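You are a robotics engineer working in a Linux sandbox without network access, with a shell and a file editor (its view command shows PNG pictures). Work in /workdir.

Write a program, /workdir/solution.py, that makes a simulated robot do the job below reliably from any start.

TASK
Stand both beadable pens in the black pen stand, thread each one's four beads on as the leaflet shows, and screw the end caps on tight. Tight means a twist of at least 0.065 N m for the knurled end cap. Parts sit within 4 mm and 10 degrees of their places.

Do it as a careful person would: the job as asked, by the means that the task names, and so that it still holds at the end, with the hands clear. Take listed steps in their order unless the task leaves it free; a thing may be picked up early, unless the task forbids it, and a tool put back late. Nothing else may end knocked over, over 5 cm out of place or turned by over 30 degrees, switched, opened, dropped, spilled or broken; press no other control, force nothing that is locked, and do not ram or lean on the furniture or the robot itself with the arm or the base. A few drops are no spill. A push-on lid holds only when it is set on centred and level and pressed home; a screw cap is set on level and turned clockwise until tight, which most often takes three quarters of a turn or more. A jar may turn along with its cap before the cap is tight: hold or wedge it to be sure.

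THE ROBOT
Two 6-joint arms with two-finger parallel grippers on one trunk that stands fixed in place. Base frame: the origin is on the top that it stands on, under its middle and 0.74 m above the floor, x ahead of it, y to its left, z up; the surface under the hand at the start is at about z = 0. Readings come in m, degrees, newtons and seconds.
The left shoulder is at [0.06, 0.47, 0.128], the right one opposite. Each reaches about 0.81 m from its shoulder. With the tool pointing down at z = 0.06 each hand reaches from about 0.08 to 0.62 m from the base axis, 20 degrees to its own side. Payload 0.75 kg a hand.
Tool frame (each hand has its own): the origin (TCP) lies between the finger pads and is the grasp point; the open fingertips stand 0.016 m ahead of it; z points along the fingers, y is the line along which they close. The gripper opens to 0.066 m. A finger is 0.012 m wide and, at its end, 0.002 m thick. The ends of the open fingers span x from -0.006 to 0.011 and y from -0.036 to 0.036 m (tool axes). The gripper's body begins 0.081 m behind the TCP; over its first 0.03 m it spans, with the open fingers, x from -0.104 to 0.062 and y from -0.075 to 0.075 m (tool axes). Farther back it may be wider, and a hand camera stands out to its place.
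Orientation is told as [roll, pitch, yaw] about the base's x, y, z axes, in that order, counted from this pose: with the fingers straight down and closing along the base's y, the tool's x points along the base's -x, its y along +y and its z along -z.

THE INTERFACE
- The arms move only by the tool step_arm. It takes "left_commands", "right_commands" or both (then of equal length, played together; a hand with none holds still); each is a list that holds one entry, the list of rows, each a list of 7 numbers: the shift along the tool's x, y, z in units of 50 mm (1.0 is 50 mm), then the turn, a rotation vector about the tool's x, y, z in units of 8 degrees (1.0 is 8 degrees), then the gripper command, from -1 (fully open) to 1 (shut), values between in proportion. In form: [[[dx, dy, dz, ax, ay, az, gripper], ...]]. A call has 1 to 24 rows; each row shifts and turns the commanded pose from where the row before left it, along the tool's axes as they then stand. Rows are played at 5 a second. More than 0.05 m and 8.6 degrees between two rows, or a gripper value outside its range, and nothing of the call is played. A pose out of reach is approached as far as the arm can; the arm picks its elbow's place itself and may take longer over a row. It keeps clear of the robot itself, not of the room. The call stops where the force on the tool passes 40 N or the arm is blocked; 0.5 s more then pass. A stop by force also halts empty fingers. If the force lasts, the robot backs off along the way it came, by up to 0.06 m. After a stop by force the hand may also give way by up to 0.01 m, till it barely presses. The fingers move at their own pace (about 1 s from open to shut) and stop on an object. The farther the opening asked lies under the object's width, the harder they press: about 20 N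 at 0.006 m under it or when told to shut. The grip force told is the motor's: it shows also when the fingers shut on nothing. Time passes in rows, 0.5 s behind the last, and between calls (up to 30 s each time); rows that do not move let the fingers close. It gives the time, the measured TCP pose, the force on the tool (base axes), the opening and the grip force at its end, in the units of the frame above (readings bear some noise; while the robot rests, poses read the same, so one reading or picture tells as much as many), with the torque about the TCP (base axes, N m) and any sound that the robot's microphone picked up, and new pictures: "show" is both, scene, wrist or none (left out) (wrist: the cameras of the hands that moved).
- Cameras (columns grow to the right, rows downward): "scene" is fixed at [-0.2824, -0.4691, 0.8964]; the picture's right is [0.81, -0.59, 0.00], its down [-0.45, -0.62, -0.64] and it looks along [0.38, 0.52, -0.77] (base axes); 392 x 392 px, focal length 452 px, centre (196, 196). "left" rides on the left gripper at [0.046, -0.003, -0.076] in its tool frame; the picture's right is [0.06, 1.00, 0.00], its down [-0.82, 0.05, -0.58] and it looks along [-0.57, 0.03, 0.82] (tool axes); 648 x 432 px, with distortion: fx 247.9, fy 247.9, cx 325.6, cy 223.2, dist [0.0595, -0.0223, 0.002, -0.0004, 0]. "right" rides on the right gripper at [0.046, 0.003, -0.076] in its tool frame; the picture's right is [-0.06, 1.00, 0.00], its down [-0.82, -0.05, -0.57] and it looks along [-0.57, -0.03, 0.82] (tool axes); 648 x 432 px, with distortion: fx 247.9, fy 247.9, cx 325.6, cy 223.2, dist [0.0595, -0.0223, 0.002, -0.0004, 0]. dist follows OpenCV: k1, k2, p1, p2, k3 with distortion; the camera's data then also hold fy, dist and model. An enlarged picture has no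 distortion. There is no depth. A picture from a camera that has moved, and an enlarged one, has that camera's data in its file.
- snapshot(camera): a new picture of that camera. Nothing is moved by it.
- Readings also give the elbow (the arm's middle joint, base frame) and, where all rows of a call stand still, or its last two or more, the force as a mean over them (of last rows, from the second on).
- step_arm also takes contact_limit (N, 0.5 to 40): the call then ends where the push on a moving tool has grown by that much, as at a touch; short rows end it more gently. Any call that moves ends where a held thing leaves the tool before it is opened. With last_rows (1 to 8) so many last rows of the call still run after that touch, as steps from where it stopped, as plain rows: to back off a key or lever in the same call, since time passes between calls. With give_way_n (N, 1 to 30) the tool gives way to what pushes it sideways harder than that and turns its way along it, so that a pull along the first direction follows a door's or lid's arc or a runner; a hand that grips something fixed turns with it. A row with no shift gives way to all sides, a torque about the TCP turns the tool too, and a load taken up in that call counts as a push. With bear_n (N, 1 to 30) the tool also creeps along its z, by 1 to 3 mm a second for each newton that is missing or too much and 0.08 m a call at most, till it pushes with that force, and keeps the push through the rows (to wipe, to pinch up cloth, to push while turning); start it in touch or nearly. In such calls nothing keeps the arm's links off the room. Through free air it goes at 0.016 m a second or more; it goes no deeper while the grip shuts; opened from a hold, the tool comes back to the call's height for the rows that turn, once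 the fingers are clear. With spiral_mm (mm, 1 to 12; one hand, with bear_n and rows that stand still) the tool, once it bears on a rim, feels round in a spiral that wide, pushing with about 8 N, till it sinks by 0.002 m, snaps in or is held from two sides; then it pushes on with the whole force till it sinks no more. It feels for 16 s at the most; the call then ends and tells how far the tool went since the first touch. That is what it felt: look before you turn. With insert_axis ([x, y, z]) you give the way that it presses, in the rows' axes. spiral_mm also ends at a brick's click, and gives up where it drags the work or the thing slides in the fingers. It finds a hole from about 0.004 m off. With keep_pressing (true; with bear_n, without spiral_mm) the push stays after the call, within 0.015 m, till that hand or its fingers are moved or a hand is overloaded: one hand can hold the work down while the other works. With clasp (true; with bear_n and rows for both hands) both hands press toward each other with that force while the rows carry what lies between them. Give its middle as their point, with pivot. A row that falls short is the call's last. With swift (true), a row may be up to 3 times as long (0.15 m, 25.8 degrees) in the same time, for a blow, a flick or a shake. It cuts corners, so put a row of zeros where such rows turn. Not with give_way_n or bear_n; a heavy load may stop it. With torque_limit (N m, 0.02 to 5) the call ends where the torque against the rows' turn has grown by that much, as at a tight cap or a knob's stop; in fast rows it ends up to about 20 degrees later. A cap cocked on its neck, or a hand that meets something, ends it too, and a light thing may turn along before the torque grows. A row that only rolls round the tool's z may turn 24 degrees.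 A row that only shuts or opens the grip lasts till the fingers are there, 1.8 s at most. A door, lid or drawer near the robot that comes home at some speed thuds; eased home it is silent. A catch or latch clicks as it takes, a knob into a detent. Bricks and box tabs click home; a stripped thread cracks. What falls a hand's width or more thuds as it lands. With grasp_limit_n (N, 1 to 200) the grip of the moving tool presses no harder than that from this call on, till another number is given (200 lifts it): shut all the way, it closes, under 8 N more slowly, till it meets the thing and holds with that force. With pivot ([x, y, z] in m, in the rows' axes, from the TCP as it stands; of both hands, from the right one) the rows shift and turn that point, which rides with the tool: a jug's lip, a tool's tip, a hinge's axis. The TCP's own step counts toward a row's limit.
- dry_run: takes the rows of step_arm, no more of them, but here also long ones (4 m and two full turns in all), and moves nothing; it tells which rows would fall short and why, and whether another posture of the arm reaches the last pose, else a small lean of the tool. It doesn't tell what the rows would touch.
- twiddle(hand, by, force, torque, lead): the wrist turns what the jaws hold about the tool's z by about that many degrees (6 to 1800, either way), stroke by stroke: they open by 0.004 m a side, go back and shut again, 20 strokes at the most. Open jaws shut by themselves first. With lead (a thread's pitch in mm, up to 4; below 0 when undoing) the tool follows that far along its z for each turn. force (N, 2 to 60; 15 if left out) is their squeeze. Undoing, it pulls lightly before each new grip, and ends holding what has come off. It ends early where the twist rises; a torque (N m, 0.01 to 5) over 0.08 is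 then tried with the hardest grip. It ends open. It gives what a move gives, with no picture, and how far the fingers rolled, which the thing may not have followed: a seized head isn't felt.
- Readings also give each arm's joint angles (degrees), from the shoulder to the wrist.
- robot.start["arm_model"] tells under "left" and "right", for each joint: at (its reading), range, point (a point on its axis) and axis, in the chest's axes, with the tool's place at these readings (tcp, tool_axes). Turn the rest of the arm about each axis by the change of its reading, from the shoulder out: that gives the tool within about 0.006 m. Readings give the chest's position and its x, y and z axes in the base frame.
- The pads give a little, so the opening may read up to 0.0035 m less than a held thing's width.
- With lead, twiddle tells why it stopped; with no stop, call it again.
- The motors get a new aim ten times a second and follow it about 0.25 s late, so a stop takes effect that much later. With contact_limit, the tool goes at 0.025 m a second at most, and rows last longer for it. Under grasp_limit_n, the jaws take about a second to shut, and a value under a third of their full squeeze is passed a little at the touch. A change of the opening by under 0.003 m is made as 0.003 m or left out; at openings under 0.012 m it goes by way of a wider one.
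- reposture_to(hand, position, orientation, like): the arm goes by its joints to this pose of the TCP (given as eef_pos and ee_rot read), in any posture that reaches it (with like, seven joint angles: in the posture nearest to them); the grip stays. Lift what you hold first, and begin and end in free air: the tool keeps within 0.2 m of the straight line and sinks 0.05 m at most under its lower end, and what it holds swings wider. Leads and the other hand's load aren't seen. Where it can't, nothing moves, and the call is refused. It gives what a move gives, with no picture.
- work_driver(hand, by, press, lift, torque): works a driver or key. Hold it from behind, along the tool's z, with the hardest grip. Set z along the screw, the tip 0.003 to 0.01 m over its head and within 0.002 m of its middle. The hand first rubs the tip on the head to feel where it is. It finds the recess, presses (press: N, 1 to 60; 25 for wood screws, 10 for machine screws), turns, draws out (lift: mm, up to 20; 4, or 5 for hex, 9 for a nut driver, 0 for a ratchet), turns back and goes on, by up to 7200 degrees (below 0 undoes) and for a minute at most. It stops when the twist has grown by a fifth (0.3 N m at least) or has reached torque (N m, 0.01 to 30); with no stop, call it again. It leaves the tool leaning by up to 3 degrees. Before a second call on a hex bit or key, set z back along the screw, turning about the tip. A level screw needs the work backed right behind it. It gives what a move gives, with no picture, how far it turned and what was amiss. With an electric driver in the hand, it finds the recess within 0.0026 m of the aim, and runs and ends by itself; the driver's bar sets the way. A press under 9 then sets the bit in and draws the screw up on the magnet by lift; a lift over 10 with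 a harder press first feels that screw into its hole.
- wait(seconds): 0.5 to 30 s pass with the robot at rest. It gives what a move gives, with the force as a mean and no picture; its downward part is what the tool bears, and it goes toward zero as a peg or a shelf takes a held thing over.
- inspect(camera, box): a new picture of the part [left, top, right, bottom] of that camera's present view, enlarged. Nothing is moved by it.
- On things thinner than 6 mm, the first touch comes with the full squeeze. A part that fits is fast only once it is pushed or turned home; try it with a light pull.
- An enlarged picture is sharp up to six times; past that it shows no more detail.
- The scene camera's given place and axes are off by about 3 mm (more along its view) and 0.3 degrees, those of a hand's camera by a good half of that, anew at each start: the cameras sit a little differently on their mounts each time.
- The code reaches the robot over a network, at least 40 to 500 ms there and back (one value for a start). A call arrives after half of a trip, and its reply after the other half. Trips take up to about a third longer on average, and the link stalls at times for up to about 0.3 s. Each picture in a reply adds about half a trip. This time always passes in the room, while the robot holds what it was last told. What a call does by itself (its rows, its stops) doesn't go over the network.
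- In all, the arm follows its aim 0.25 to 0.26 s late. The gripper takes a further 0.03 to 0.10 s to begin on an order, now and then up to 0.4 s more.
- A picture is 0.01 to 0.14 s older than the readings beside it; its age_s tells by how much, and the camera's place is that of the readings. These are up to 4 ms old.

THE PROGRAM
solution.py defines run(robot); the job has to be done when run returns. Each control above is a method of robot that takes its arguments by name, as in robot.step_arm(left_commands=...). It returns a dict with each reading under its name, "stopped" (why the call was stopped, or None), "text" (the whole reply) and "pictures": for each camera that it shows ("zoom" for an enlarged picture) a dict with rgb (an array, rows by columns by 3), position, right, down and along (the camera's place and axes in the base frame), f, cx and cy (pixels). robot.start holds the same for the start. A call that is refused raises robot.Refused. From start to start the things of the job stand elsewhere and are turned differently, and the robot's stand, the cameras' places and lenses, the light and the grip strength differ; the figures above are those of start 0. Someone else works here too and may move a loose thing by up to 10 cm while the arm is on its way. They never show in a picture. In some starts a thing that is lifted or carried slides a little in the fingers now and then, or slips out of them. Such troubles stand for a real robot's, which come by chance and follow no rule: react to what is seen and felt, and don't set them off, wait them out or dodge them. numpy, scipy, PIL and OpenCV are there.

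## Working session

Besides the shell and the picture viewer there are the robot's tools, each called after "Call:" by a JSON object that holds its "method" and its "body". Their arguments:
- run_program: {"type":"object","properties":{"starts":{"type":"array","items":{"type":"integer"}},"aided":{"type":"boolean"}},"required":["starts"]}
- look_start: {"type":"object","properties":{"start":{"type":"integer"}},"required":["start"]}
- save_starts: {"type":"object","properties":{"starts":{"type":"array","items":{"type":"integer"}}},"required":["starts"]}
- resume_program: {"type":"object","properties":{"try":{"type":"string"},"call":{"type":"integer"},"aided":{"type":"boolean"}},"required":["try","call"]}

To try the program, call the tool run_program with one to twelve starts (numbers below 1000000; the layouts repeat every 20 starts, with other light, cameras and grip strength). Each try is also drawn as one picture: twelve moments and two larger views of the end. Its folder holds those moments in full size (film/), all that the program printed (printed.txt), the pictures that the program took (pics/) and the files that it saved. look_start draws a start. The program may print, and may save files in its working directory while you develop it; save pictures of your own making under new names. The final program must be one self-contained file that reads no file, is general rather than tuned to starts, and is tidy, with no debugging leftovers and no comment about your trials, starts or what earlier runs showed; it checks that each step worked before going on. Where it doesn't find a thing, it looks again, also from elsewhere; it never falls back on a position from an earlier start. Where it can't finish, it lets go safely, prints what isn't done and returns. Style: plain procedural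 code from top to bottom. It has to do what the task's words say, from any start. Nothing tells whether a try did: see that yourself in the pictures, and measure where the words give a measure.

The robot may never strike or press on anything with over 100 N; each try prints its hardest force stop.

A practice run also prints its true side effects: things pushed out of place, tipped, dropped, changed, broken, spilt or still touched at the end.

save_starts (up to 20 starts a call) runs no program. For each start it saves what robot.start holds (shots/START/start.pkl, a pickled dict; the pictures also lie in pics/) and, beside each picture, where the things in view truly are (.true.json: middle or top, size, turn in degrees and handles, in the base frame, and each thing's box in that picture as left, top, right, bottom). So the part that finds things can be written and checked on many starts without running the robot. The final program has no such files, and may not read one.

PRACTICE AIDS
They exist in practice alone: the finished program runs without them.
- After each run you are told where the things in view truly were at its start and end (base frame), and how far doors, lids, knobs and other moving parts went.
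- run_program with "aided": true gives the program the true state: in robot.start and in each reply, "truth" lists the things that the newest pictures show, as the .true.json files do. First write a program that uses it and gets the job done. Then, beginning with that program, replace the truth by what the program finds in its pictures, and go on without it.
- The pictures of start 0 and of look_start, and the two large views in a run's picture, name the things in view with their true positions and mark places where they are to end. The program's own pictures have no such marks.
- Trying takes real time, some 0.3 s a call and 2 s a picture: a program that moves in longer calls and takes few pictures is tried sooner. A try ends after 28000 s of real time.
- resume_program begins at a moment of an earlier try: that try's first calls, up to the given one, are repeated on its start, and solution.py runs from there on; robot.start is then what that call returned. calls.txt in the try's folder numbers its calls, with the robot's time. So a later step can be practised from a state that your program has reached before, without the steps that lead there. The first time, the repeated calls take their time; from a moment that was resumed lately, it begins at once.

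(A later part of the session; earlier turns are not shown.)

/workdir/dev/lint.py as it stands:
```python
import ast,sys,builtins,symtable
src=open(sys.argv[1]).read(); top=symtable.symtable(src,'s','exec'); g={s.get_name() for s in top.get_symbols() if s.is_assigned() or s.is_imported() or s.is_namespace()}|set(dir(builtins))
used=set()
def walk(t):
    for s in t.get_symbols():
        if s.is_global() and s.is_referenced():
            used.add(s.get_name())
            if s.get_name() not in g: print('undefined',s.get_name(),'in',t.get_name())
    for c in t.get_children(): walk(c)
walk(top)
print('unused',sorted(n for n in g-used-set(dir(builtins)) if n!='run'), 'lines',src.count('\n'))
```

Call:
{"method": "resume_program", "body": {"try": "027_start10", "call": 232, "aided": true}}

```text
start 10: the program ran to its end; ended at 363 s after 14 calls; force stops 0; side effects: pen left board is still touched; bead yellow is still touched; picture: runs/030_start10/film.png
truly, at the start (base frame, m): black pen stand middle [0.246, -0.069, 0.024], turned 112.0 degrees; pink beadable pen middle [0.258, 0.135, 0.078], turned -90.0 degrees; purple round bead middle [0.303, -0.279, 0.008], turned 24.0 degrees; white faceted bead middle [0.127, -0.218, 0.013], turned 93.0 degrees; red round bead middle [0.234, 0.094, 0.014], turned 177.0 degrees; teal beadable pen middle [0.258, -0.245, 0.078], turned -90.0 degrees; blue round bead middle [0.173, 0.045, 0.008], turned -6.0 degrees; yellow faceted bead middle [0.193, 0.103, 0.013], turned -158.0 degrees; silver spacer bead middle [0.138, -0.277, 0.01], turned 1.0 degrees; green round bead middle [0.221, -0.187, 0.014], turned 179.0 degrees; knurled end cap middle [0.289, 0.122, 0.013], turned -172.0 degrees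; knurled end cap middle [0.122, -0.337, 0.007], turned 179.0 degrees; pink t-shirt middle [0.462, -0.511, 0.026], its own corners (two of the hem, then the upper outer ends) [[0.48, -0.518, 0.001], [0.446, -0.46, 0.001], [0.424, -0.424, 0.005], [0.529, -0.584, 0.001]], the middle of its top edge [0.461, -0.396, 0.001], 24% lying open; bead board middle [0.2, -0.245, 0.025], turned -90.0 degrees; beaded pens leaflet middle [0.443, -0.163, 0.133], turned -90.0 degrees; folded teal t-shirt middle [0.397, 0.828, 0.031], turned -90.0 degrees
truly, at the end (base frame, m): black pen stand middle [0.246, -0.069, 0.024], turned 112.0 degrees; pink beadable pen middle [0.231, -0.032, 0.076], turned -159.0 degrees; purple round bead middle [0.231, -0.032, 0.089], turned -82.0 degrees; gold spacer bead middle [0.297, 0.046, 0.004], turned -73.0 degrees; white faceted bead middle [0.126, -0.218, 0.013], turned 93.0 degrees; red round bead middle [0.203, 0.147, 0.023], turned 158.0 degrees; teal beadable pen middle [0.261, -0.106, 0.076], turned -69.0 degrees; blue round bead middle [0.261, -0.105, 0.089], turned -52.0 degrees; yellow faceted bead middle [0.192, 0.1, 0.025], turned -169.0 degrees; silver spacer bead middle [0.137, -0.277, 0.01], turned 1.0 degrees; green round bead middle [0.22, -0.187, 0.014], turned 179.0 degrees; knurled end cap middle [0.287, 0.102, 0.022], turned 178.0 degrees; knurled end cap middle [0.122, -0.337, 0.007], turned 179.0 degrees; bead board middle [0.206, 0.13, 0.035], turned -102.0 degrees; bead board middle [0.199, -0.245, 0.025], turned -90.0 degrees; beaded pens leaflet middle [0.443, -0.163, 0.133], turned -90.0 degrees
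shut [187.3 103.1  24.5] [-0.5, 1.1, 4.2] [-0.03, -0.02, 0.01] w 16.2  ('yel', 193, 105, 13, -161.0, 3) ('bea', 202, 137, 25, -93.0, 0)
0 8 0 [187.7 104.9  24.3] [-1.5, -3.4, 9.2] [-0.04, 0.02, 0.09] w 16.2  ('yel', 193, 107, 13, -162.0, 3) ('bea', 202, 139, 25, -94.0, 0)
0 16 0 [188.1 106.6  23.5] [-1.3, -3.6, 17.1] [-0.08, -0.04, 0.09] w 16.2  ('yel', 194, 109, 13, -162.0, 3) ('bea', 203, 141, 25, -94.0, 0)
20 16 6 [189.6 103.6  23.5] [-0.6, 6.0, 5.0] [0.02, -0.01, -0.1] w 15.9  ('yel', 194, 108, 13, -148.0, 2) ('bea', 202, 139, 25, -93.0, 0)
-20 16 6 [187.1 104.4  23.5] [-2.1, -6.0, 11.6] [-0.02, -0.01, 0.1] w 15.9  ('yel', 193, 105, 13, 176.0, 3) ('bea', 207, 136, 25, -96.0, 0)
20 16 6 [192.8 102.4  23.3] [1.4, 5.5, 5.2] [0.03, -0.04, -0.06] w 15.9  ('yel', 197, 107, 13, -150.0, 1) ('bea', 207, 137, 25, -96.0, 0)
-20 16 6 [189.2 103.7  23.1] [-0.6, -6.0, 10.5] [0.0, -0.03, 0.19] w 15.9  ('yel', 195, 104, 13, 175.0, 3) ('bea', 210, 135, 25, -99.0, 0)
20 16 6 [194.3 102.3  23.2] [1.9, 6.6, 6.4] [0.01, -0.07, 0.08] w 15.9  ('yel', 199, 106, 13, -149.0, 1) ('bea', 209, 136, 25, -98.0, 0)
-20 16 6 [190.4 103.1  23.3] [0.1, -4.5, 10.7] [-0.18, 0.12, 0.12] w 16.5  ('yel', 196, 104, 13, 173.0, 3) ('bea', 212, 133, 25, -102.0, 0)
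0 16 6 [192.4 103.6  23.4] [1.8, 4.9, 6.4] [-0.03, -0.08, 0.03] w 15.9  ('yel', 197, 105, 13, -170.0, 1) ('bea', 211, 135, 25, -101.0, 0)
0 0 4 [190.1  99.   23.5] [0.4, -3.8, 0.5] [0.06, -0.16, -0.03] w 15.9  ('yel', 195, 101, 13, -170.0, 2) ('bea', 208, 130, 25, -102.0, 0)
0 -12 4 [187.4  98.2  34. ] [-0.1, -0.8, -2.9] [-0.05, 0.05, 0.02] w 15.9  ('yel', 192, 100, 24, -169.0, 2) ('bea', 206, 130, 34, -102.0, 2)
```

```bash
cd /workdir/dev; ls; wc -l src/*.py; cat build.sh; sh build.sh
```

```text
an_axerr.py
an_axis.py
an_band.py
an_band2.py
an_band3.py
an_big.py
an_cal.py
an_col.py
an_col2.py
an_col3.py
an_colset.py
an_dead.py
an_depth.py
an_dims.py
an_feas.py
an_fing.py
an_fing2.py
an_fing3.py
an_gold.py
an_inhand.py
an_lag.py
an_load.py
an_lying.py
an_metal.py
an_model.py
an_model2.py
an_parts.py
an_pen.py
an_pencol.py
an_pins.py
an_rod.py
an_self.py
an_show.py
an_spots.py
an_spots2.py
an_trim.py
an_tw.py
an_way.py
base0.py
base1.py
base2.py
build.sh
calib.py
calib2.py
ed.py
exp13.py
exp16.py
exp17.py
exp18.py
exp_pin.py
exp_tw.py
exp_tw2.py
fing.py
harness.py
kin.py
lib.py
lint.py
logs.py
mock.py
mont.py
moves.py
pics.py
plot.py
rb.py
resume.py
show.py
src
src_v1
src_v2
src_v3
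  237 src/10_core.py
  342 src/20_vision.py
  219 src/30_plan.py
  106 src/40_calibrate.py
  365 src/50_find.py
  211 src/60_handle.py
  125 src/70_mount.py
   82 src/75_screw.py
   93 src/80_run.py
 1780 total
cd /workdir/dev; cat src/*.py $1 harness.py > ../solution.py; python3 lint.py ../solution.py
unused [] lines 1812
```

```bash
cd /workdir/dev; cat src/10_core.py src/20_vision.py
```

```text
import cv2
import numpy as np
from scipy.spatial.transform import Rotation

rad, deg = np.radians, np.degrees
X, Y, Z = np.eye(3)
MM = 0.001

# Geometry. A pose is a pair (position, rotation matrix).

DOWN = np.diag([-1.0, 1.0, -1.0])


def norm(v):
    return np.sqrt(np.square(v).sum(-1))


def unit(v):
    return v / (norm(v)[..., None] + 1e-12)


def turn(vector):
    return cv2.Rodrigues(np.asarray(vector, float))[0]


def turn_of(R):
    return Rotation.from_matrix(R).as_rotvec()


def turn_between(a, b):
    """The least turn that takes direction a to direction b."""
    pivot = np.cross(a, b) + 1e-9 * X
    return turn(unit(pivot) * np.arctan2(norm(pivot), a @ b))


def angle_between(a, b):
    return deg(np.arccos(np.clip(a @ b, -1, 1)))


def compose(a, b):
    return a[0] + a[1] @ b[0], a[1] @ b[1]


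def inverse(pose):
    return -pose[1].T @ pose[0], pose[1].T


def shifted(pose, shift):
    return pose[0] + shift, pose[1]


def changed(pose, change):
    return pose[0] + change[:3], turn(change[3:]) @ pose[1]


def change_between(a, b):
    return np.r_[b[0] - a[0], turn_of(b[1] @ a[1].T)]


def spread(pose, points):
    return pose[0] + points @ pose[1].T


def level_pose(x, y, z, yaw):
    return np.array([x, y, z]), turn(Z * yaw)


def tool_turn(yaw, pitch):
    """The tool's rotation; with both angles at 0 degrees the fingers point down."""
    return turn(Z * rad(yaw)) @ turn(Y * rad(pitch)) @ DOWN


# Arms. Joint angles are the read ones: waist, shoulder, elbow, forearm roll, wrist pitch, wrist roll.

JOINTS = [0, 1, 3, 4, 5, 6]
FLANGE = np.array([[0.0, 0, 1], [0, 1, 0], [-1, 0, 0]])
CRANK = np.arctan(0.2)
SAG = rad([0, 2.15, 2.15, 5.8, 2.7, 0])  # per metre of the hand's lever about the joint
FRICTION = rad([0.25, 0.1, 0.1, 0.04, 0.02, 0.3])
FULL_OPENING = 66 * MM


def new_arm(robot, name):
    """An arm as it is drawn; the calibration later moves its base and sets its offsets."""
    model = robot.start["arm_model"][name]
    points = np.array(model["point"])
    side = -np.sign(model["axis"][0][2])
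    signs = np.array([-side, 1, 1, -side, 1, -side])
    drawn = {"base": (points[1] + robot.start["chest position"], np.eye(3)), "offset": np.zeros(6),
             "lengths": norm(np.diff([*points[1::2], model["tcp"]], axis=0))}
    arm = {**drawn, "drawn": drawn, "name": name, "side": side, "lead": np.zeros((2, 6)), "grip": -1.0, "load": None, "parked": False,
           "errors": np.zeros(15), "greys": [], "limits": np.sort(rad(model["range"])[JOINTS] * signs[:, None])}
    take_readings(arm, robot.start)
    drawn["camera"] = compose(inverse(pose_at(drawn, arm["q"])), camera_of(robot.start["pictures"][name]))
    arm["camera"] = arm["mount"] = drawn["camera"]
    return arm


def links(arm, q):
    """The tool's pose, and for each joint a point on its axis and that axis."""
    (shoulder, base), (upper, lower, hand), q = arm["base"], arm["lengths"], q + arm["offset"]
    waist = base @ turn(Z * q[0])
    elbow = shoulder + waist @ turn(Y * (q[1] + CRANK)) @ Z * upper
    fore = waist @ turn(Y * (q[1] + q[2] - np.pi / 2))
    wrist = elbow + fore[:, 0] * lower
    rolled = fore @ turn(X * q[3])
    R = rolled @ turn(Y * q[4]) @ turn(X * q[5]) @ FLANGE
    axes = np.array([base[:, 2], waist[:, 1], waist[:, 1], fore[:, 0], rolled[:, 1], R[:, 2]])
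    pivots = np.array([shoulder, shoulder, elbow, wrist, wrist, wrist])
    return (wrist + R[:, 2] * hand, R), pivots, axes


def pose_at(arm, q):
    return links(arm, q)[0]


def tool_pose(arm):
    return pose_at(arm, arm["q"])


def joints_for(arm, pose):
    """Joint angles for a pose of the tool; out of reach the elbow comes out straight."""
    p, R = compose(inverse(arm["base"]), pose)
    a, b, hand = arm["lengths"]
    reach = p - R[:, 2] * hand
    d = norm(reach)
    inner = np.arccos(np.clip([(a * a + d * d - b * b) / (2 * a * d), (a * a + b * b - d * d) / (2 * a * b)], -1, 1))
    waist = np.arctan2(reach[1], reach[0])
    shoulder = np.arctan2(norm(reach[:2]), reach[2]) - inner[0] - CRANK
    elbow = np.pi - inner[1] + CRANK
    M = (turn(Z * waist) @ turn(Y * (shoulder + elbow - np.pi / 2))).T @ R @ FLANGE.T
    wrist = np.arctan2(M[1, 0], -M[2, 0]), np.arccos(np.clip(M[0, 0], -1, 1)), np.arctan2(M[0, 1], M[0, 2])
    return np.array([waist, shoulder, elbow, *wrist]) - arm["offset"]


def take_readings(arm, reply):
    name = arm["name"]
    R = Rotation.from_euler("xyz", reply[name + "_ee_rot"], degrees=True).as_matrix() @ DOWN
    arm["q"] = joints_for(arm["drawn"], (np.array(reply[name + "_eef_pos"]), R))
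    arm["width"], arm["reply"] = reply[name + "_grip_width"], reply


def fix_aim(robot, arm):
    """Rows count from the commanded pose, which no reading tells; this makes it the pose that was last read."""
    name, reply = arm["name"], arm["reply"]
    arm["aim"] = arm["q"]
    take_readings(arm, robot.reposture_to(hand=name, position=reply[name + "_eef_pos"], orientation=reply[name + "_ee_rot"],
                                          like=reply[name + "_joint angles"]))


def play(robot, arm, aims, **options):
    """Sends the aims as rows; gives why they were stopped, or None."""
    poses = [pose_at(arm["drawn"], q) for q in [arm["aim"], *aims]]
    moves = [compose(inverse(a), b) for a, b in zip(poses, poses[1:])]
    rows = [[*map(float, p / 0.05), *map(float, deg(turn_of(R)) / 8), arm["grip"]] for p, R in moves]
    arm["aim"] = aims[-1]
    for first in range(0, len(rows), 24):
        reply = robot.step_arm(**{arm["name"] + "_commands": [rows[first:first + 24]]}, **options)
        take_readings(arm, reply)
        if reply["stopped"] or "out of reach" in reply["text"]:
            arm["aim"] = arm["q"]
            return reply["stopped"] or "out of reach"
    return None


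def steps_between(arm, a, b, stride):
    """Even steps from joint angles a to b, each short enough for one row."""
    count = 1
    while True:
        path = np.linspace(a, b, count + 1)
        poses = [pose_at(arm, q) for q in path]
        changes = np.array([change_between(u, v) for u, v in zip(poses, poses[1:])])
        excess = max(norm(changes[:, :3]).max() / stride, norm(changes[:, 3:]).max() / rad(8))
        if excess <= 1:
            return list(path[1:])
        count = max(count + 1, int(count * excess))


def aim_for(arm, q, way):
    """The aim that brings the joints, each turning its way, to rest at q: it leads by what gravity and friction take."""
    (_, R), pivots, axes = links(arm, q)
    sag = SAG * np.cross(axes, pivots[5] + 0.1 * R[:, 2] - pivots)[:, 2]
    return q + sag + arm["lead"][0] + way * (FRICTION + 0.55 * np.abs(sag) + arm["lead"][1])


def drive(robot, arm, stations, stride=0.035):
    """Moves through joint angles and learns from what the joints fell short; gives why it was stopped, or None."""
    aims = [arm["aim"]]
    for before, q in zip([arm["q"], *stations], stations):
        way = np.sign(q - before) * (np.abs(q - before) > rad(0.05))
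        aims += steps_between(arm, aims[-1], aim_for(arm, q, way), stride)
    stopped = play(robot, arm, aims[1:])
    if not stopped and push_on(arm) < 4:
        short = np.clip(q - arm["q"], -rad(0.5), rad(0.5)) * np.abs(way)
        arm["lead"] = np.clip(arm["lead"] + 0.14 * np.array([short, short * way]), -rad(0.6), rad(0.6))
    return stopped


def push_on(arm):
    """The upward force on the tool."""
    return arm["reply"][arm["name"] + "_force"][2]


def line_between(arm, start, goal):
    change = change_between(start, goal)
    count = int(norm(change[:3]) / 0.025) + 1
    return [joints_for(arm, changed(start, change * (k + 1) / count)) for k in range(count)]


def slide(robot, arm, goal, stride=0.02):
    """Moves the tool to a pose along a straight line."""
    return drive(robot, arm, line_between(arm, tool_pose(arm), goal), stride)


def trim(robot, arm, point, target, within, within_height, tries=10):
    """Brings a point of the tool onto a target near by. Each joint that turns adds its own error, so only the wrist
    turns and, for the height, the shoulder or the elbow. Gives what is left when it is there or held up."""
    for attempt in range(tries + 1):
        (p, R), pivots, axes = links(arm, arm["q"])
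        error = target - (p + R @ point)
        level = bool(abs(error[2]) < within_height)
        note("trim", error, push_on(arm))
        if attempt == tries or (level and norm(error[:2]) < within) or (attempt and push_on(arm) > 5.5):
            return error
        sweeps, options = np.cross(axes, p + R @ point - pivots), []
        for used in [[1, 3, 4], [2, 3, 4]] + [[3, 4]] * level:
            turns = np.zeros(6)
            turns[used] = np.linalg.lstsq(sweeps[used].T, error, rcond=None)[0]
            options.append((norm(turns @ axes) + 5 * norm((turns @ sweeps - error)[:2]) + 0.01 * len(used), turns))
        turns = min(options, key=lambda option: option[0])[1]
        if drive(robot, arm, [arm["q"] + turns / max(1, np.abs(turns).max() / rad(4))], 0.008):
            return target - spread(tool_pose(arm), point)


def set_opening(robot, arm, opening, **options):
    arm["grip"] = float(1 - 2 * opening / FULL_OPENING)
    return play(robot, arm, [arm["aim"]], **options)


# Shapes, given in mm. A shape is a list of convex solids along its own z axis. Each has corners, which give its
# outline, and faces, whose borders show as edges from the side that sees them run anticlockwise.

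def ring(radius, height, sides):
    angles = (np.arange(sides) + 0.5) * 2 * np.pi / sides
    return np.c_[radius * np.cos(angles), radius * np.sin(angles), np.full(sides, height)] * MM


def solid(corners, faces=()):
    normals = [np.cross(face[1] - face[0], face[2] - face[1]) for face in faces]
    borders = [[a, b, normal] for face, normal in zip(faces, normals) for a, b in zip(face, np.roll(face, -1, 0))]
    return {"corners": np.vstack(corners), "borders": np.reshape(borders, (-1, 3, 3))}


def facets(rings):
    return [np.array([low[k - 1], low[k], high[k], high[k - 1]]) for low, high in zip(rings, rings[1:]) for k in range(len(low))]


def lathe(profile, top=(), bottom=(), sides=32):
    """A turned solid from (radius, height) pairs, with circles of the given radii on its ends."""
    rings = [ring(r, h, sides) for r, h in profile]
    ends = [ring(r, profile[-1][1], sides) for r in top] + [ring(r, profile[0][1], sides)[::-1] for r in bottom]
    return solid(rings, ends + (facets(rings) if sides < 12 else []))


def rectangle(length, width, height, x=0, y=0):
    return (np.array([[1, 1, 0], [-1, 1, 0], [-1, -1, 0], [1, -1, 0]]) * [length, width, 0] / 2 + [x, y, height]) * MM


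def both_sides(finger, opening):
    return [(finger + Y * opening / 2) * [1, side, 1] for side in (-1, 1)]


def lifted(part, height):
    return {"corners": part["corners"] + Z * height, "borders": part["borders"] + np.outer([1, 1, 0], Z * height)}


MAT = [solid([rectangle(175.2, 155.2, 5), rectangle(175.2, 155.2, 6)])]
FACETED = [(5.45, -7), (9, -2.95), (9, 2.95), (5.45, 7)]
SHAPES = {
    "round": [lathe([(9 * np.cos(a), 9 * np.sin(a)) for a in np.linspace(-1.095, 1.095, 13)], (4.5, 3.45), (4.5, 3.45))],
    "faceted": [lathe(FACETED, (3.4,), (3.4,), 8)],
    "spacer": [lathe([(6.5, -4), (7.5, -2.9), (7.5, 2.9), (6.5, 4)], (6.5, 3.45), (6.5, 3.45))],
    "cap": [lathe([(6.5, -7), (7, -6.4), (7, 6.4), (6.5, 7)], (6.5,), (6.5,))],
    "pen": [lathe([(9, 0), (9.5, 0.5), (9.5, 2.5), (9, 3)], (9,), (9,)), lathe([(6, 3), (6, 32.5), (5.5, 33)], (5.7,)),
            lathe([(2, 33), (2, 95), (1, 96)])],
}
KNURLED = [{**SHAPES["cap"][0], "borders": np.vstack([SHAPES["cap"][0]["borders"],
                                                     np.stack([ring(7, -5.5, 14), ring(7, 5.5, 14), ring(1, 0, 14)], 1)])}]
PEN_FOOT = [lathe([(1, -40), (1, -34)]), lathe([(1.5, -34), (7.6, -26.5), (7.6, 0)], sides=4)]
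STAND = [solid([rectangle(56, 140, 0), rectangle(56, 140, 48)],
               [rectangle(56, 140, 48), rectangle(11.4, 11.4, 48, 0, 40), rectangle(11.4, 11.4, 48, 0, -40)])]
LEAFLET = [solid([rectangle(0, 420, 0), rectangle(0, 420, 265, 96.5)])]
FINGERTIP = np.array([[x, y, 16] for x in (8, -2) for y in (0, 1.5)] +
                     [[x, y, -14] for x in (15.5, -10.5) for y in (1.4, 7.7)]) * MM
FINGER = np.array([[8, 0, 16], [8, 1.5, 16], [-2, 0, 16], [-2, 1.5, 16], [30, 23, -54], [31, 4, -60],
                   [-26, 4, -69], [-26, 23, -60], [25, 25, -80], [-21, 4, -80]]) * MM


# Pictures. A view is one undistorted picture with the place of its camera.

def camera_of(picture):
    axes = np.stack([picture["right"], picture["down"], picture["along"]], 1)
    return np.array(picture["position"]), Rotation.from_matrix(axes).as_matrix()


def placed(view):
    """Sets the view's camera by its arm's present calibration, and marks what the fingers hide."""
    view["tool"] = pose_at(view["arm"], view["q"])
    view["camera"] = compose(view["tool"], view["arm"]["camera"])
    view["hidden"] = np.zeros(view["rgb"].shape[:2], np.uint8)
    for finger in both_sides(FINGER, view["width"]):
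        blot(view, view["hidden"], spread(view["tool"], finger), 0.6 * MM)
    return view


def view_of(arm, picture):
    drawn = arm["drawn"]
    q = joints_for(drawn, compose(camera_of(picture), inverse(drawn["camera"])))
    return placed({"arm": arm, "q": q, "width": arm["width"], "rgb": picture["rgb"], "f": picture["f"],
                   "centre": np.array([picture["cx"], picture["cy"]]) - 0.5})


def look(robot, arm, points=None, margin=0.0):
    """A new view from the hand's camera, enlarged to show the points and a margin round them."""
    lens = robot.start["pictures"][arm["name"]]
    size = np.array(lens["rgb"].shape[1::-1])
    corner, box = np.zeros(2), size
    if points is not None:
        p, R = compose(tool_pose(arm), arm["camera"])
        ahead = (np.atleast_2d(points) - p) @ R
        depths = np.maximum(ahead[:, 2:], 0.02)
        pixels = lens["f"] * ahead[:, :2] / depths + [lens["cx"], lens["cy"]]
        border = lens["f"] * margin * norm(ahead)[:, None] / depths ** 2
        low, high = np.clip((pixels - border).min(0), 0, size), np.clip((pixels + border).max(0), 0, size)
        box = size * np.clip(((high - low) / size).max(), 1 / 6, 1)
        corner = np.clip((low + high - box) / 2, 0, size - box)
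    reply = robot.inspect(camera=arm["name"], box=[int(v) for v in (*corner, *(corner + box))])
    return view_of(arm, reply["pictures"]["zoom"])


def past_load(view):
    """The view with what the hand holds marked as hiding."""
    load, hidden = view["arm"]["load"], view["hidden"].copy()
    for part in shape_of(load) if load else []:
        blot(view, hidden, spread(compose(view["tool"], load["in_hand"]), part["corners"]), 1.5 * MM)
    return {**view, "hidden": hidden}


def project(view, points):
    ahead = (points - view["camera"][0]) @ view["camera"][1]
    return view["f"] * ahead[..., :2] / np.maximum(ahead[..., 2:], 5 * MM) + view["centre"]


def pixels_per_metre(view, point):
    return view["f"] / norm(point - view["camera"][0])


def blot(view, mask, points, margin):
    """Marks where a convex solid, grown by the margin, shows in the picture."""
    outline = cv2.convexHull(np.round(project(view, points)).astype(np.int32))
    cv2.fillConvexPoly(mask, outline, 1)
    cv2.polylines(mask, [outline], True, 1, 1 + min(int(2 * margin * pixels_per_metre(view, points.mean(0))), 300))


def sample(image, pixels):
    pixels = pixels.astype(np.float32)
    return cv2.remap(image, pixels[..., 0], pixels[..., 1], cv2.INTER_LINEAR, borderMode=cv2.BORDER_REPLICATE)


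def in_sight(view, pixels):
    hidden = view["hidden"]
    size = np.array(hidden.shape[::-1])
    column, row = np.moveaxis(np.clip(pixels, 0, size - 1).astype(int), -1, 0)
    return ((pixels > 3) & (pixels < size - 4)).all(-1) & (hidden[row, column] == 0)


def along_lines(view, starts, ends, step):
    """Points at even steps in the picture along straight lines, with their pixels and the normals there."""
    ways = project(view, ends) - project(view, starts)
    run = np.r_[0, np.cumsum(np.minimum(norm(ways), 100 * step))]
    marks = np.arange(0.3 * step, run[-1], step)
    line = np.searchsorted(run, marks) - 1
    points = starts[line] + (ends - starts)[line] * ((marks - run[line]) / np.diff(run)[line])[:, None]
    return points, project(view, points), unit(ways[line, ::-1]) * [1, -1]


def edges_of(view, shape, pose, step):
    """Where the shape's edges should show: points, their pixels and the normals there."""
    eye = (view["camera"][0] - pose[0]) @ pose[1]
    found, nearer = [], []
    for part in sorted(shape, key=lambda part: abs(part["corners"][:, 2].mean() - eye[2])):
        corners, borders = spread(pose, part["corners"]), part["borders"]
        pixels = project(view, corners).astype(np.float32)
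        order = cv2.convexHull(pixels, returnPoints=False)[:, 0]
        borders = borders[((eye - borders[:, 0]) * borders[:, 2]).sum(1) > 0]
        outer = along_lines(view, corners[order], corners[np.roll(order, 1)], step)
        inner = along_lines(view, spread(pose, borders[:, 0]), spread(pose, borders[:, 1]), step)
        for edges, keep in ((outer, np.ones(len(outer[0]), bool)), (inner, inside_by(inner[1], pixels[order]) > 1)):
            for outline in nearer:
                keep &= inside_by(edges[1], outline) < -1
            found.append([values[keep] for values in edges])
        nearer.append(pixels[order])
    return [np.vstack(values) for values in zip(*found)]


def inside_by(pixels, outline):
    """How many pixels deep each point lies inside a convex outline."""
    inward = unit(np.roll(outline, -1, 0) - outline)[:, ::-1] * [-1, 1]
    return (pixels @ inward.T - (outline * inward).sum(1)).min(1)


def nearest_edges(image, pixels, normals, reach, grain):
    """For each point, how far along its normal the likeliest edge lies, and how strong that is."""
    places = np.linspace(-reach - grain, reach + grain, 2 * int(np.clip(2 * reach / grain, 4, 40)) + 5)
    line = pixels[:, None] + normals[:, None] * places[:, None]
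    across, aside = normals[:, None] * grain, normals[:, None, ::-1] * [1, -1] * grain
    slope = sum(sample(image, line + across + k * aside) - sample(image, line - across + k * aside) for k in (-1.5, 0, 1.5))
    drift = sample(image, line + aside) - sample(image, line - aside)
    strength = norm(slope) / 3
    inner = strength[:, 1:-1]
    peaks = (inner >= strength[:, :-2]) & (inner > strength[:, 2:]) & (norm(drift)[:, 1:-1] < inner)
    best = (peaks * np.sqrt(inner) * np.exp(-0.7 * (places[1:-1] / reach) ** 2)).argmax(1)
    before, top, after = (strength[np.arange(len(best)), best + k] for k in range(3))
    between = 0.5 * (before - after) / np.minimum(before - 2 * top + after, -1e-6)
    return places[best + 1] + np.clip(between, -1, 1) * (places[1] - places[0]), top * peaks.any(1)


def fit(views, shape, guess, doubt, reach):
    """Lays a shape onto the edges in the views. Doubt (m and rad, in base axes) tells how far the guess may be
    off; edges are sought within the reach. Gives the pose, the share of edges found and the information matrix."""
    pose, prior = guess, np.diag(1 / np.square(doubt))
    images = [cv2.GaussianBlur(view["rgb"].astype(np.float32), (0, 0), 0.8) for view in views]
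    for shrink in (1, 0.8, 0.6, 0.45, 0.3, 0.2, 0.12, 0.08):
        rows, misses, strengths, widths = [], [], [], []
        for view, image in zip(views, images):
            scale = pixels_per_metre(view, pose[0])
            points, pixels, normals = edges_of(view, shape, pose, 6)
            seen = in_sight(view, pixels)
            points, pixels, normals = points[seen], pixels[seen], normals[seen]
            if len(points) < 8:
                continue
            width = max(reach * scale * shrink, 2.0)
            miss, strength = nearest_edges(image, pixels, normals, width, max(1.0, width / 12))
            p, R = view["camera"]
            pull = np.c_[normals * view["f"], -((pixels - view["centre"]) * normals).sum(1)] @ R.T
            pull /= ((points - p) @ R[:, 2])[:, None]
            rows.append(np.c_[pull, np.cross(points - pose[0], pull)])
            misses.append(miss)
            strengths.append(strength)
            widths.append(np.full(len(miss), width))
        if not rows:
            return guess, 0.0, prior
        rows, misses, strengths, widths = (np.concatenate(part) for part in (rows, misses, strengths, widths))
        trust = np.clip(strengths / 10 - 0.3, 0, 1) / (0.5 * widths) ** 2
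        step = np.zeros(6)
        for _ in range(5):
            weights = trust / (1 + ((misses - rows @ step) / (0.35 * widths)) ** 2) ** 2
            information = rows.T @ (rows * weights[:, None])
            step = np.linalg.solve(information + prior, rows.T @ (weights * misses) - prior @ change_between(guess, pose))
        pose = changed(pose, step)
    return pose, np.mean((np.abs(misses - rows @ step) < 1.2) & (strengths > 5)), information + prior


# The table seen from above

def table_grid(centre, size, cell, height):
    x, y = (centre[k] + np.arange(-size[k] / 2, size[k] / 2, cell) for k in (0, 1))
    return np.stack([*np.meshgrid(x, y), np.full((len(y), len(x)), height)], -1)


def woodiness(view):
    """1 where the picture shows bare wood, 0 where it shows something grey, black or white."""
    warmth = cv2.GaussianBlur(view["rgb"][..., 0].astype(np.float32) - view["rgb"][..., 2], (0, 0), 1)
    return np.clip(warmth / (0.5 * np.percentile(warmth[view["hidden"] == 0], 85) + 1e-6) - 0.4, 0, 1)


def find_rectangle(views, size, height, centre, extent, yaws, open_side=False):
    """The level rectangle of that size that stands out best from the wood round it, and by how much (0 to 1).
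    With open_side, its side toward +x is not looked for."""
    cell, band = 2 * MM, 8 * MM
    grid = table_grid(centre, np.add(extent, norm(np.array(size)) + 2 * band), cell, height)
    wood = np.full(grid.shape[:2], -1, np.float32)
    for view in views:
        pixels = project(view, grid)
        wood = np.maximum(wood, np.where(in_sight(view, pixels), sample(woodiness(view), pixels), -1))
    wood = np.where(wood < 0, 0, wood - 0.5).astype(np.float32)
    half = int((norm(np.array(size)) / 2 + band) / cell)
    patch = table_grid([0, 0], [(2 * half + 0.5) * cell] * 2, cell, 0)
    patch -= patch[half, half]
    best = 0.0, None
    for yaw in yaws:
        local = (patch @ turn(Z * yaw))[..., :2]
        beyond = (np.abs(local) - np.array(size) / 2).max(-1)
        template = np.sign(beyond) * (np.abs(beyond) < band) * ((local[..., 0] < 0) | (not open_side))
        scores = cv2.matchTemplate(wood, template.astype(np.float32), cv2.TM_CCORR) * 2 / np.abs(template).sum()
        _, score, _, (column, row) = cv2.minMaxLoc(scores)
        if score > best[0]:
            best = score, level_pose(*grid[row + half, column + half, :2], 0, yaw)
    return best[1], best[0]


# Small parts seen from near by

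PATCH_SCALE, PATCH_HALF, PATCH_PLAY = 3000, 48, 11
AXES = np.array([[np.sin(tilt) * np.cos(way), np.sin(tilt) * np.sin(way), np.cos(tilt)] for tilt in rad(np.arange(0, 91, 6))
                 for way in np.linspace(0, 2 * np.pi, int(60 * np.sin(tilt)) + 1, endpoint=False)])


def edge_ways(image, grain):
    """The way of the edges at each pixel, as a complex number of twice their normal's angle; short where they are weak."""
    down, right = np.gradient(20 * np.sqrt(image + 10), axis=(0, 1))
    energy = cv2.GaussianBlur((down ** 2 + right ** 2).mean(-1), (0, 0), 1.2)
    return ((right + 1j * down) ** 2).mean(-1) / (energy + grain)


def patch_of(view, point):
    """The view turned to look straight at the point, at a fixed scale, with the ways of its edges."""
    p, R = view["camera"]
    patch = {"camera": (p, turn_between(R[:, 2], unit(point - p)) @ R), "f": PATCH_SCALE * norm(point - p), "centre": PATCH_HALF}
    steps = (np.arange(2 * PATCH_HALF + 1) - PATCH_HALF) / PATCH_SCALE
    pixels = project(view, point + np.stack(np.meshgrid(steps, steps), -1) @ patch["camera"][1][:, :2].T)
    blur = max(0.5, 0.5 * pixels_per_metre(view, point) / PATCH_SCALE)
    patch["rgb"] = sample(cv2.GaussianBlur(view["rgb"].astype(np.float32), (0, 0), blur), pixels)
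    patch["seen"] = in_sight(view, pixels)
    ways = edge_ways(patch["rgb"], 4) * patch["seen"]
    patch["ways"] = np.stack([cv2.GaussianBlur(part.astype(np.float32), (0, 0), 0.6) for part in (ways.real, ways.imag)])
    return patch


def seek(views, shape, guesses, reach, doubt):
    """The best fit of a shape near some guesses, each shifted by up to the reach (mm along x, y and z), with the
    share of its edges that was found."""
    shifts = np.stack(np.meshgrid(*[np.arange(-r, r + 1) * MM for r in reach]), -1).reshape(-1, 3)
    scores = np.zeros((len(guesses), len(shifts))) - 0.3 * norm(shifts) / MM
    for view in views:
        scale = pixels_per_metre(view, guesses[0][0]) * MM
        ways = edge_ways(cv2.GaussianBlur(view["rgb"].astype(np.float32), (0, 0), 0.2 * scale), 36 / scale ** 2)
        ways = (ways * (view["hidden"] == 0)).astype(np.complex64)[..., None].view(np.float32)
        ways = cv2.GaussianBlur(ways, (0, 0), 0.4 * scale)
        for row, guess in zip(scores, guesses):
            points, pixels, normals = edges_of(view, shape, guess, 1.5 * scale)
            moves = project(view, guess[0] + shifts) - project(view, guess[0])
            nearness = norm(guess[0] - view["camera"][0]) / norm(points - view["camera"][0])
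            wanted = ((normals @ [1, 1j]) ** 2 * in_sight(view, pixels))[:, None].view(float)
            row += np.einsum("ijk,jk", sample(ways, pixels + moves[:, None] * nearness[:, None]), wanted)
    fits = []
    for k in np.argsort(-scores.max(1))[:3]:
        rough = fit(views, shape, shifted(guesses[k], shifts[scores[k].argmax()]), doubt, 2.5 * MM)[0]
        fits.append(fit(views, shape, rough, doubt, 1.2 * MM)[:2])
    return max(fits, key=lambda option: option[1])


def match_shape(patch, form, axes, firm=np.zeros(3)):
    """For each axis, how well the form's edges match the patch, and the pose in which they do. Along the firm
    direction it is known to be in the patch's middle."""
    p, R = patch["camera"]
    middle, side = p + R[:, 2] * patch["f"] / PATCH_SCALE, 2 * PATCH_PLAY + 1
    shape = KNURLED if form == "cap" else SHAPES[form]
    windows = np.lib.stride_tricks.sliding_window_view(patch["ways"], (side, side), (1, 2))
    windows = np.moveaxis(windows, 0, 2).reshape(*windows.shape[1:3], 2, -1)
    slants, ways = np.round(deg(np.arccos(np.clip(axes @ R[:, 2], -1, 1))) / 4) * 4, np.arctan2(axes @ R[:, 1], axes @ R[:, 0])
    shifts = (np.indices((side, side)).reshape(2, -1).T[:, ::-1] - PATCH_PLAY) @ R[:, :2].T / PATCH_SCALE
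    astray = 10 * np.maximum(np.abs(shifts @ firm) / MM - 1.2, 0)
    scores, poses = np.full(len(axes), -np.inf), [None] * len(axes)
    for slant in np.unique(slants):
        for spin in (0, 11, 22.5, 34) if form == "faceted" else (0,):
            turned = turn(Y * rad(slant)) @ turn(Z * rad(spin))
            _, pixels, normals = edges_of(patch, shape, (middle, R @ turned), 3)
            places, normals = (pixels - PATCH_HALF) @ [1, 1j], (normals @ [1, 1j]) ** 2
            for k in np.flatnonzero(slants == slant):
                at = places * np.exp(1j * ways[k]) + (PATCH_HALF - PATCH_PLAY + 0.5) * (1 + 1j)
                row, column = at.imag.astype(int), at.real.astype(int)
                wanted = (normals * np.exp(2j * ways[k])).astype(np.complex64).view(np.float32).reshape(-1, 2)
                match = np.einsum("ij,ijk", wanted, windows[row, column]) - astray
                down, right = divmod(match.argmax(), side)
                score = match.max() - 0.15 * patch["seen"][row + down, column + right].sum()
                if score > scores[k]:
                    scores[k], poses[k] = score, (middle + shifts[match.argmax()], R @ turn(Z * ways[k]) @ turned)
    return scores, poses
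```

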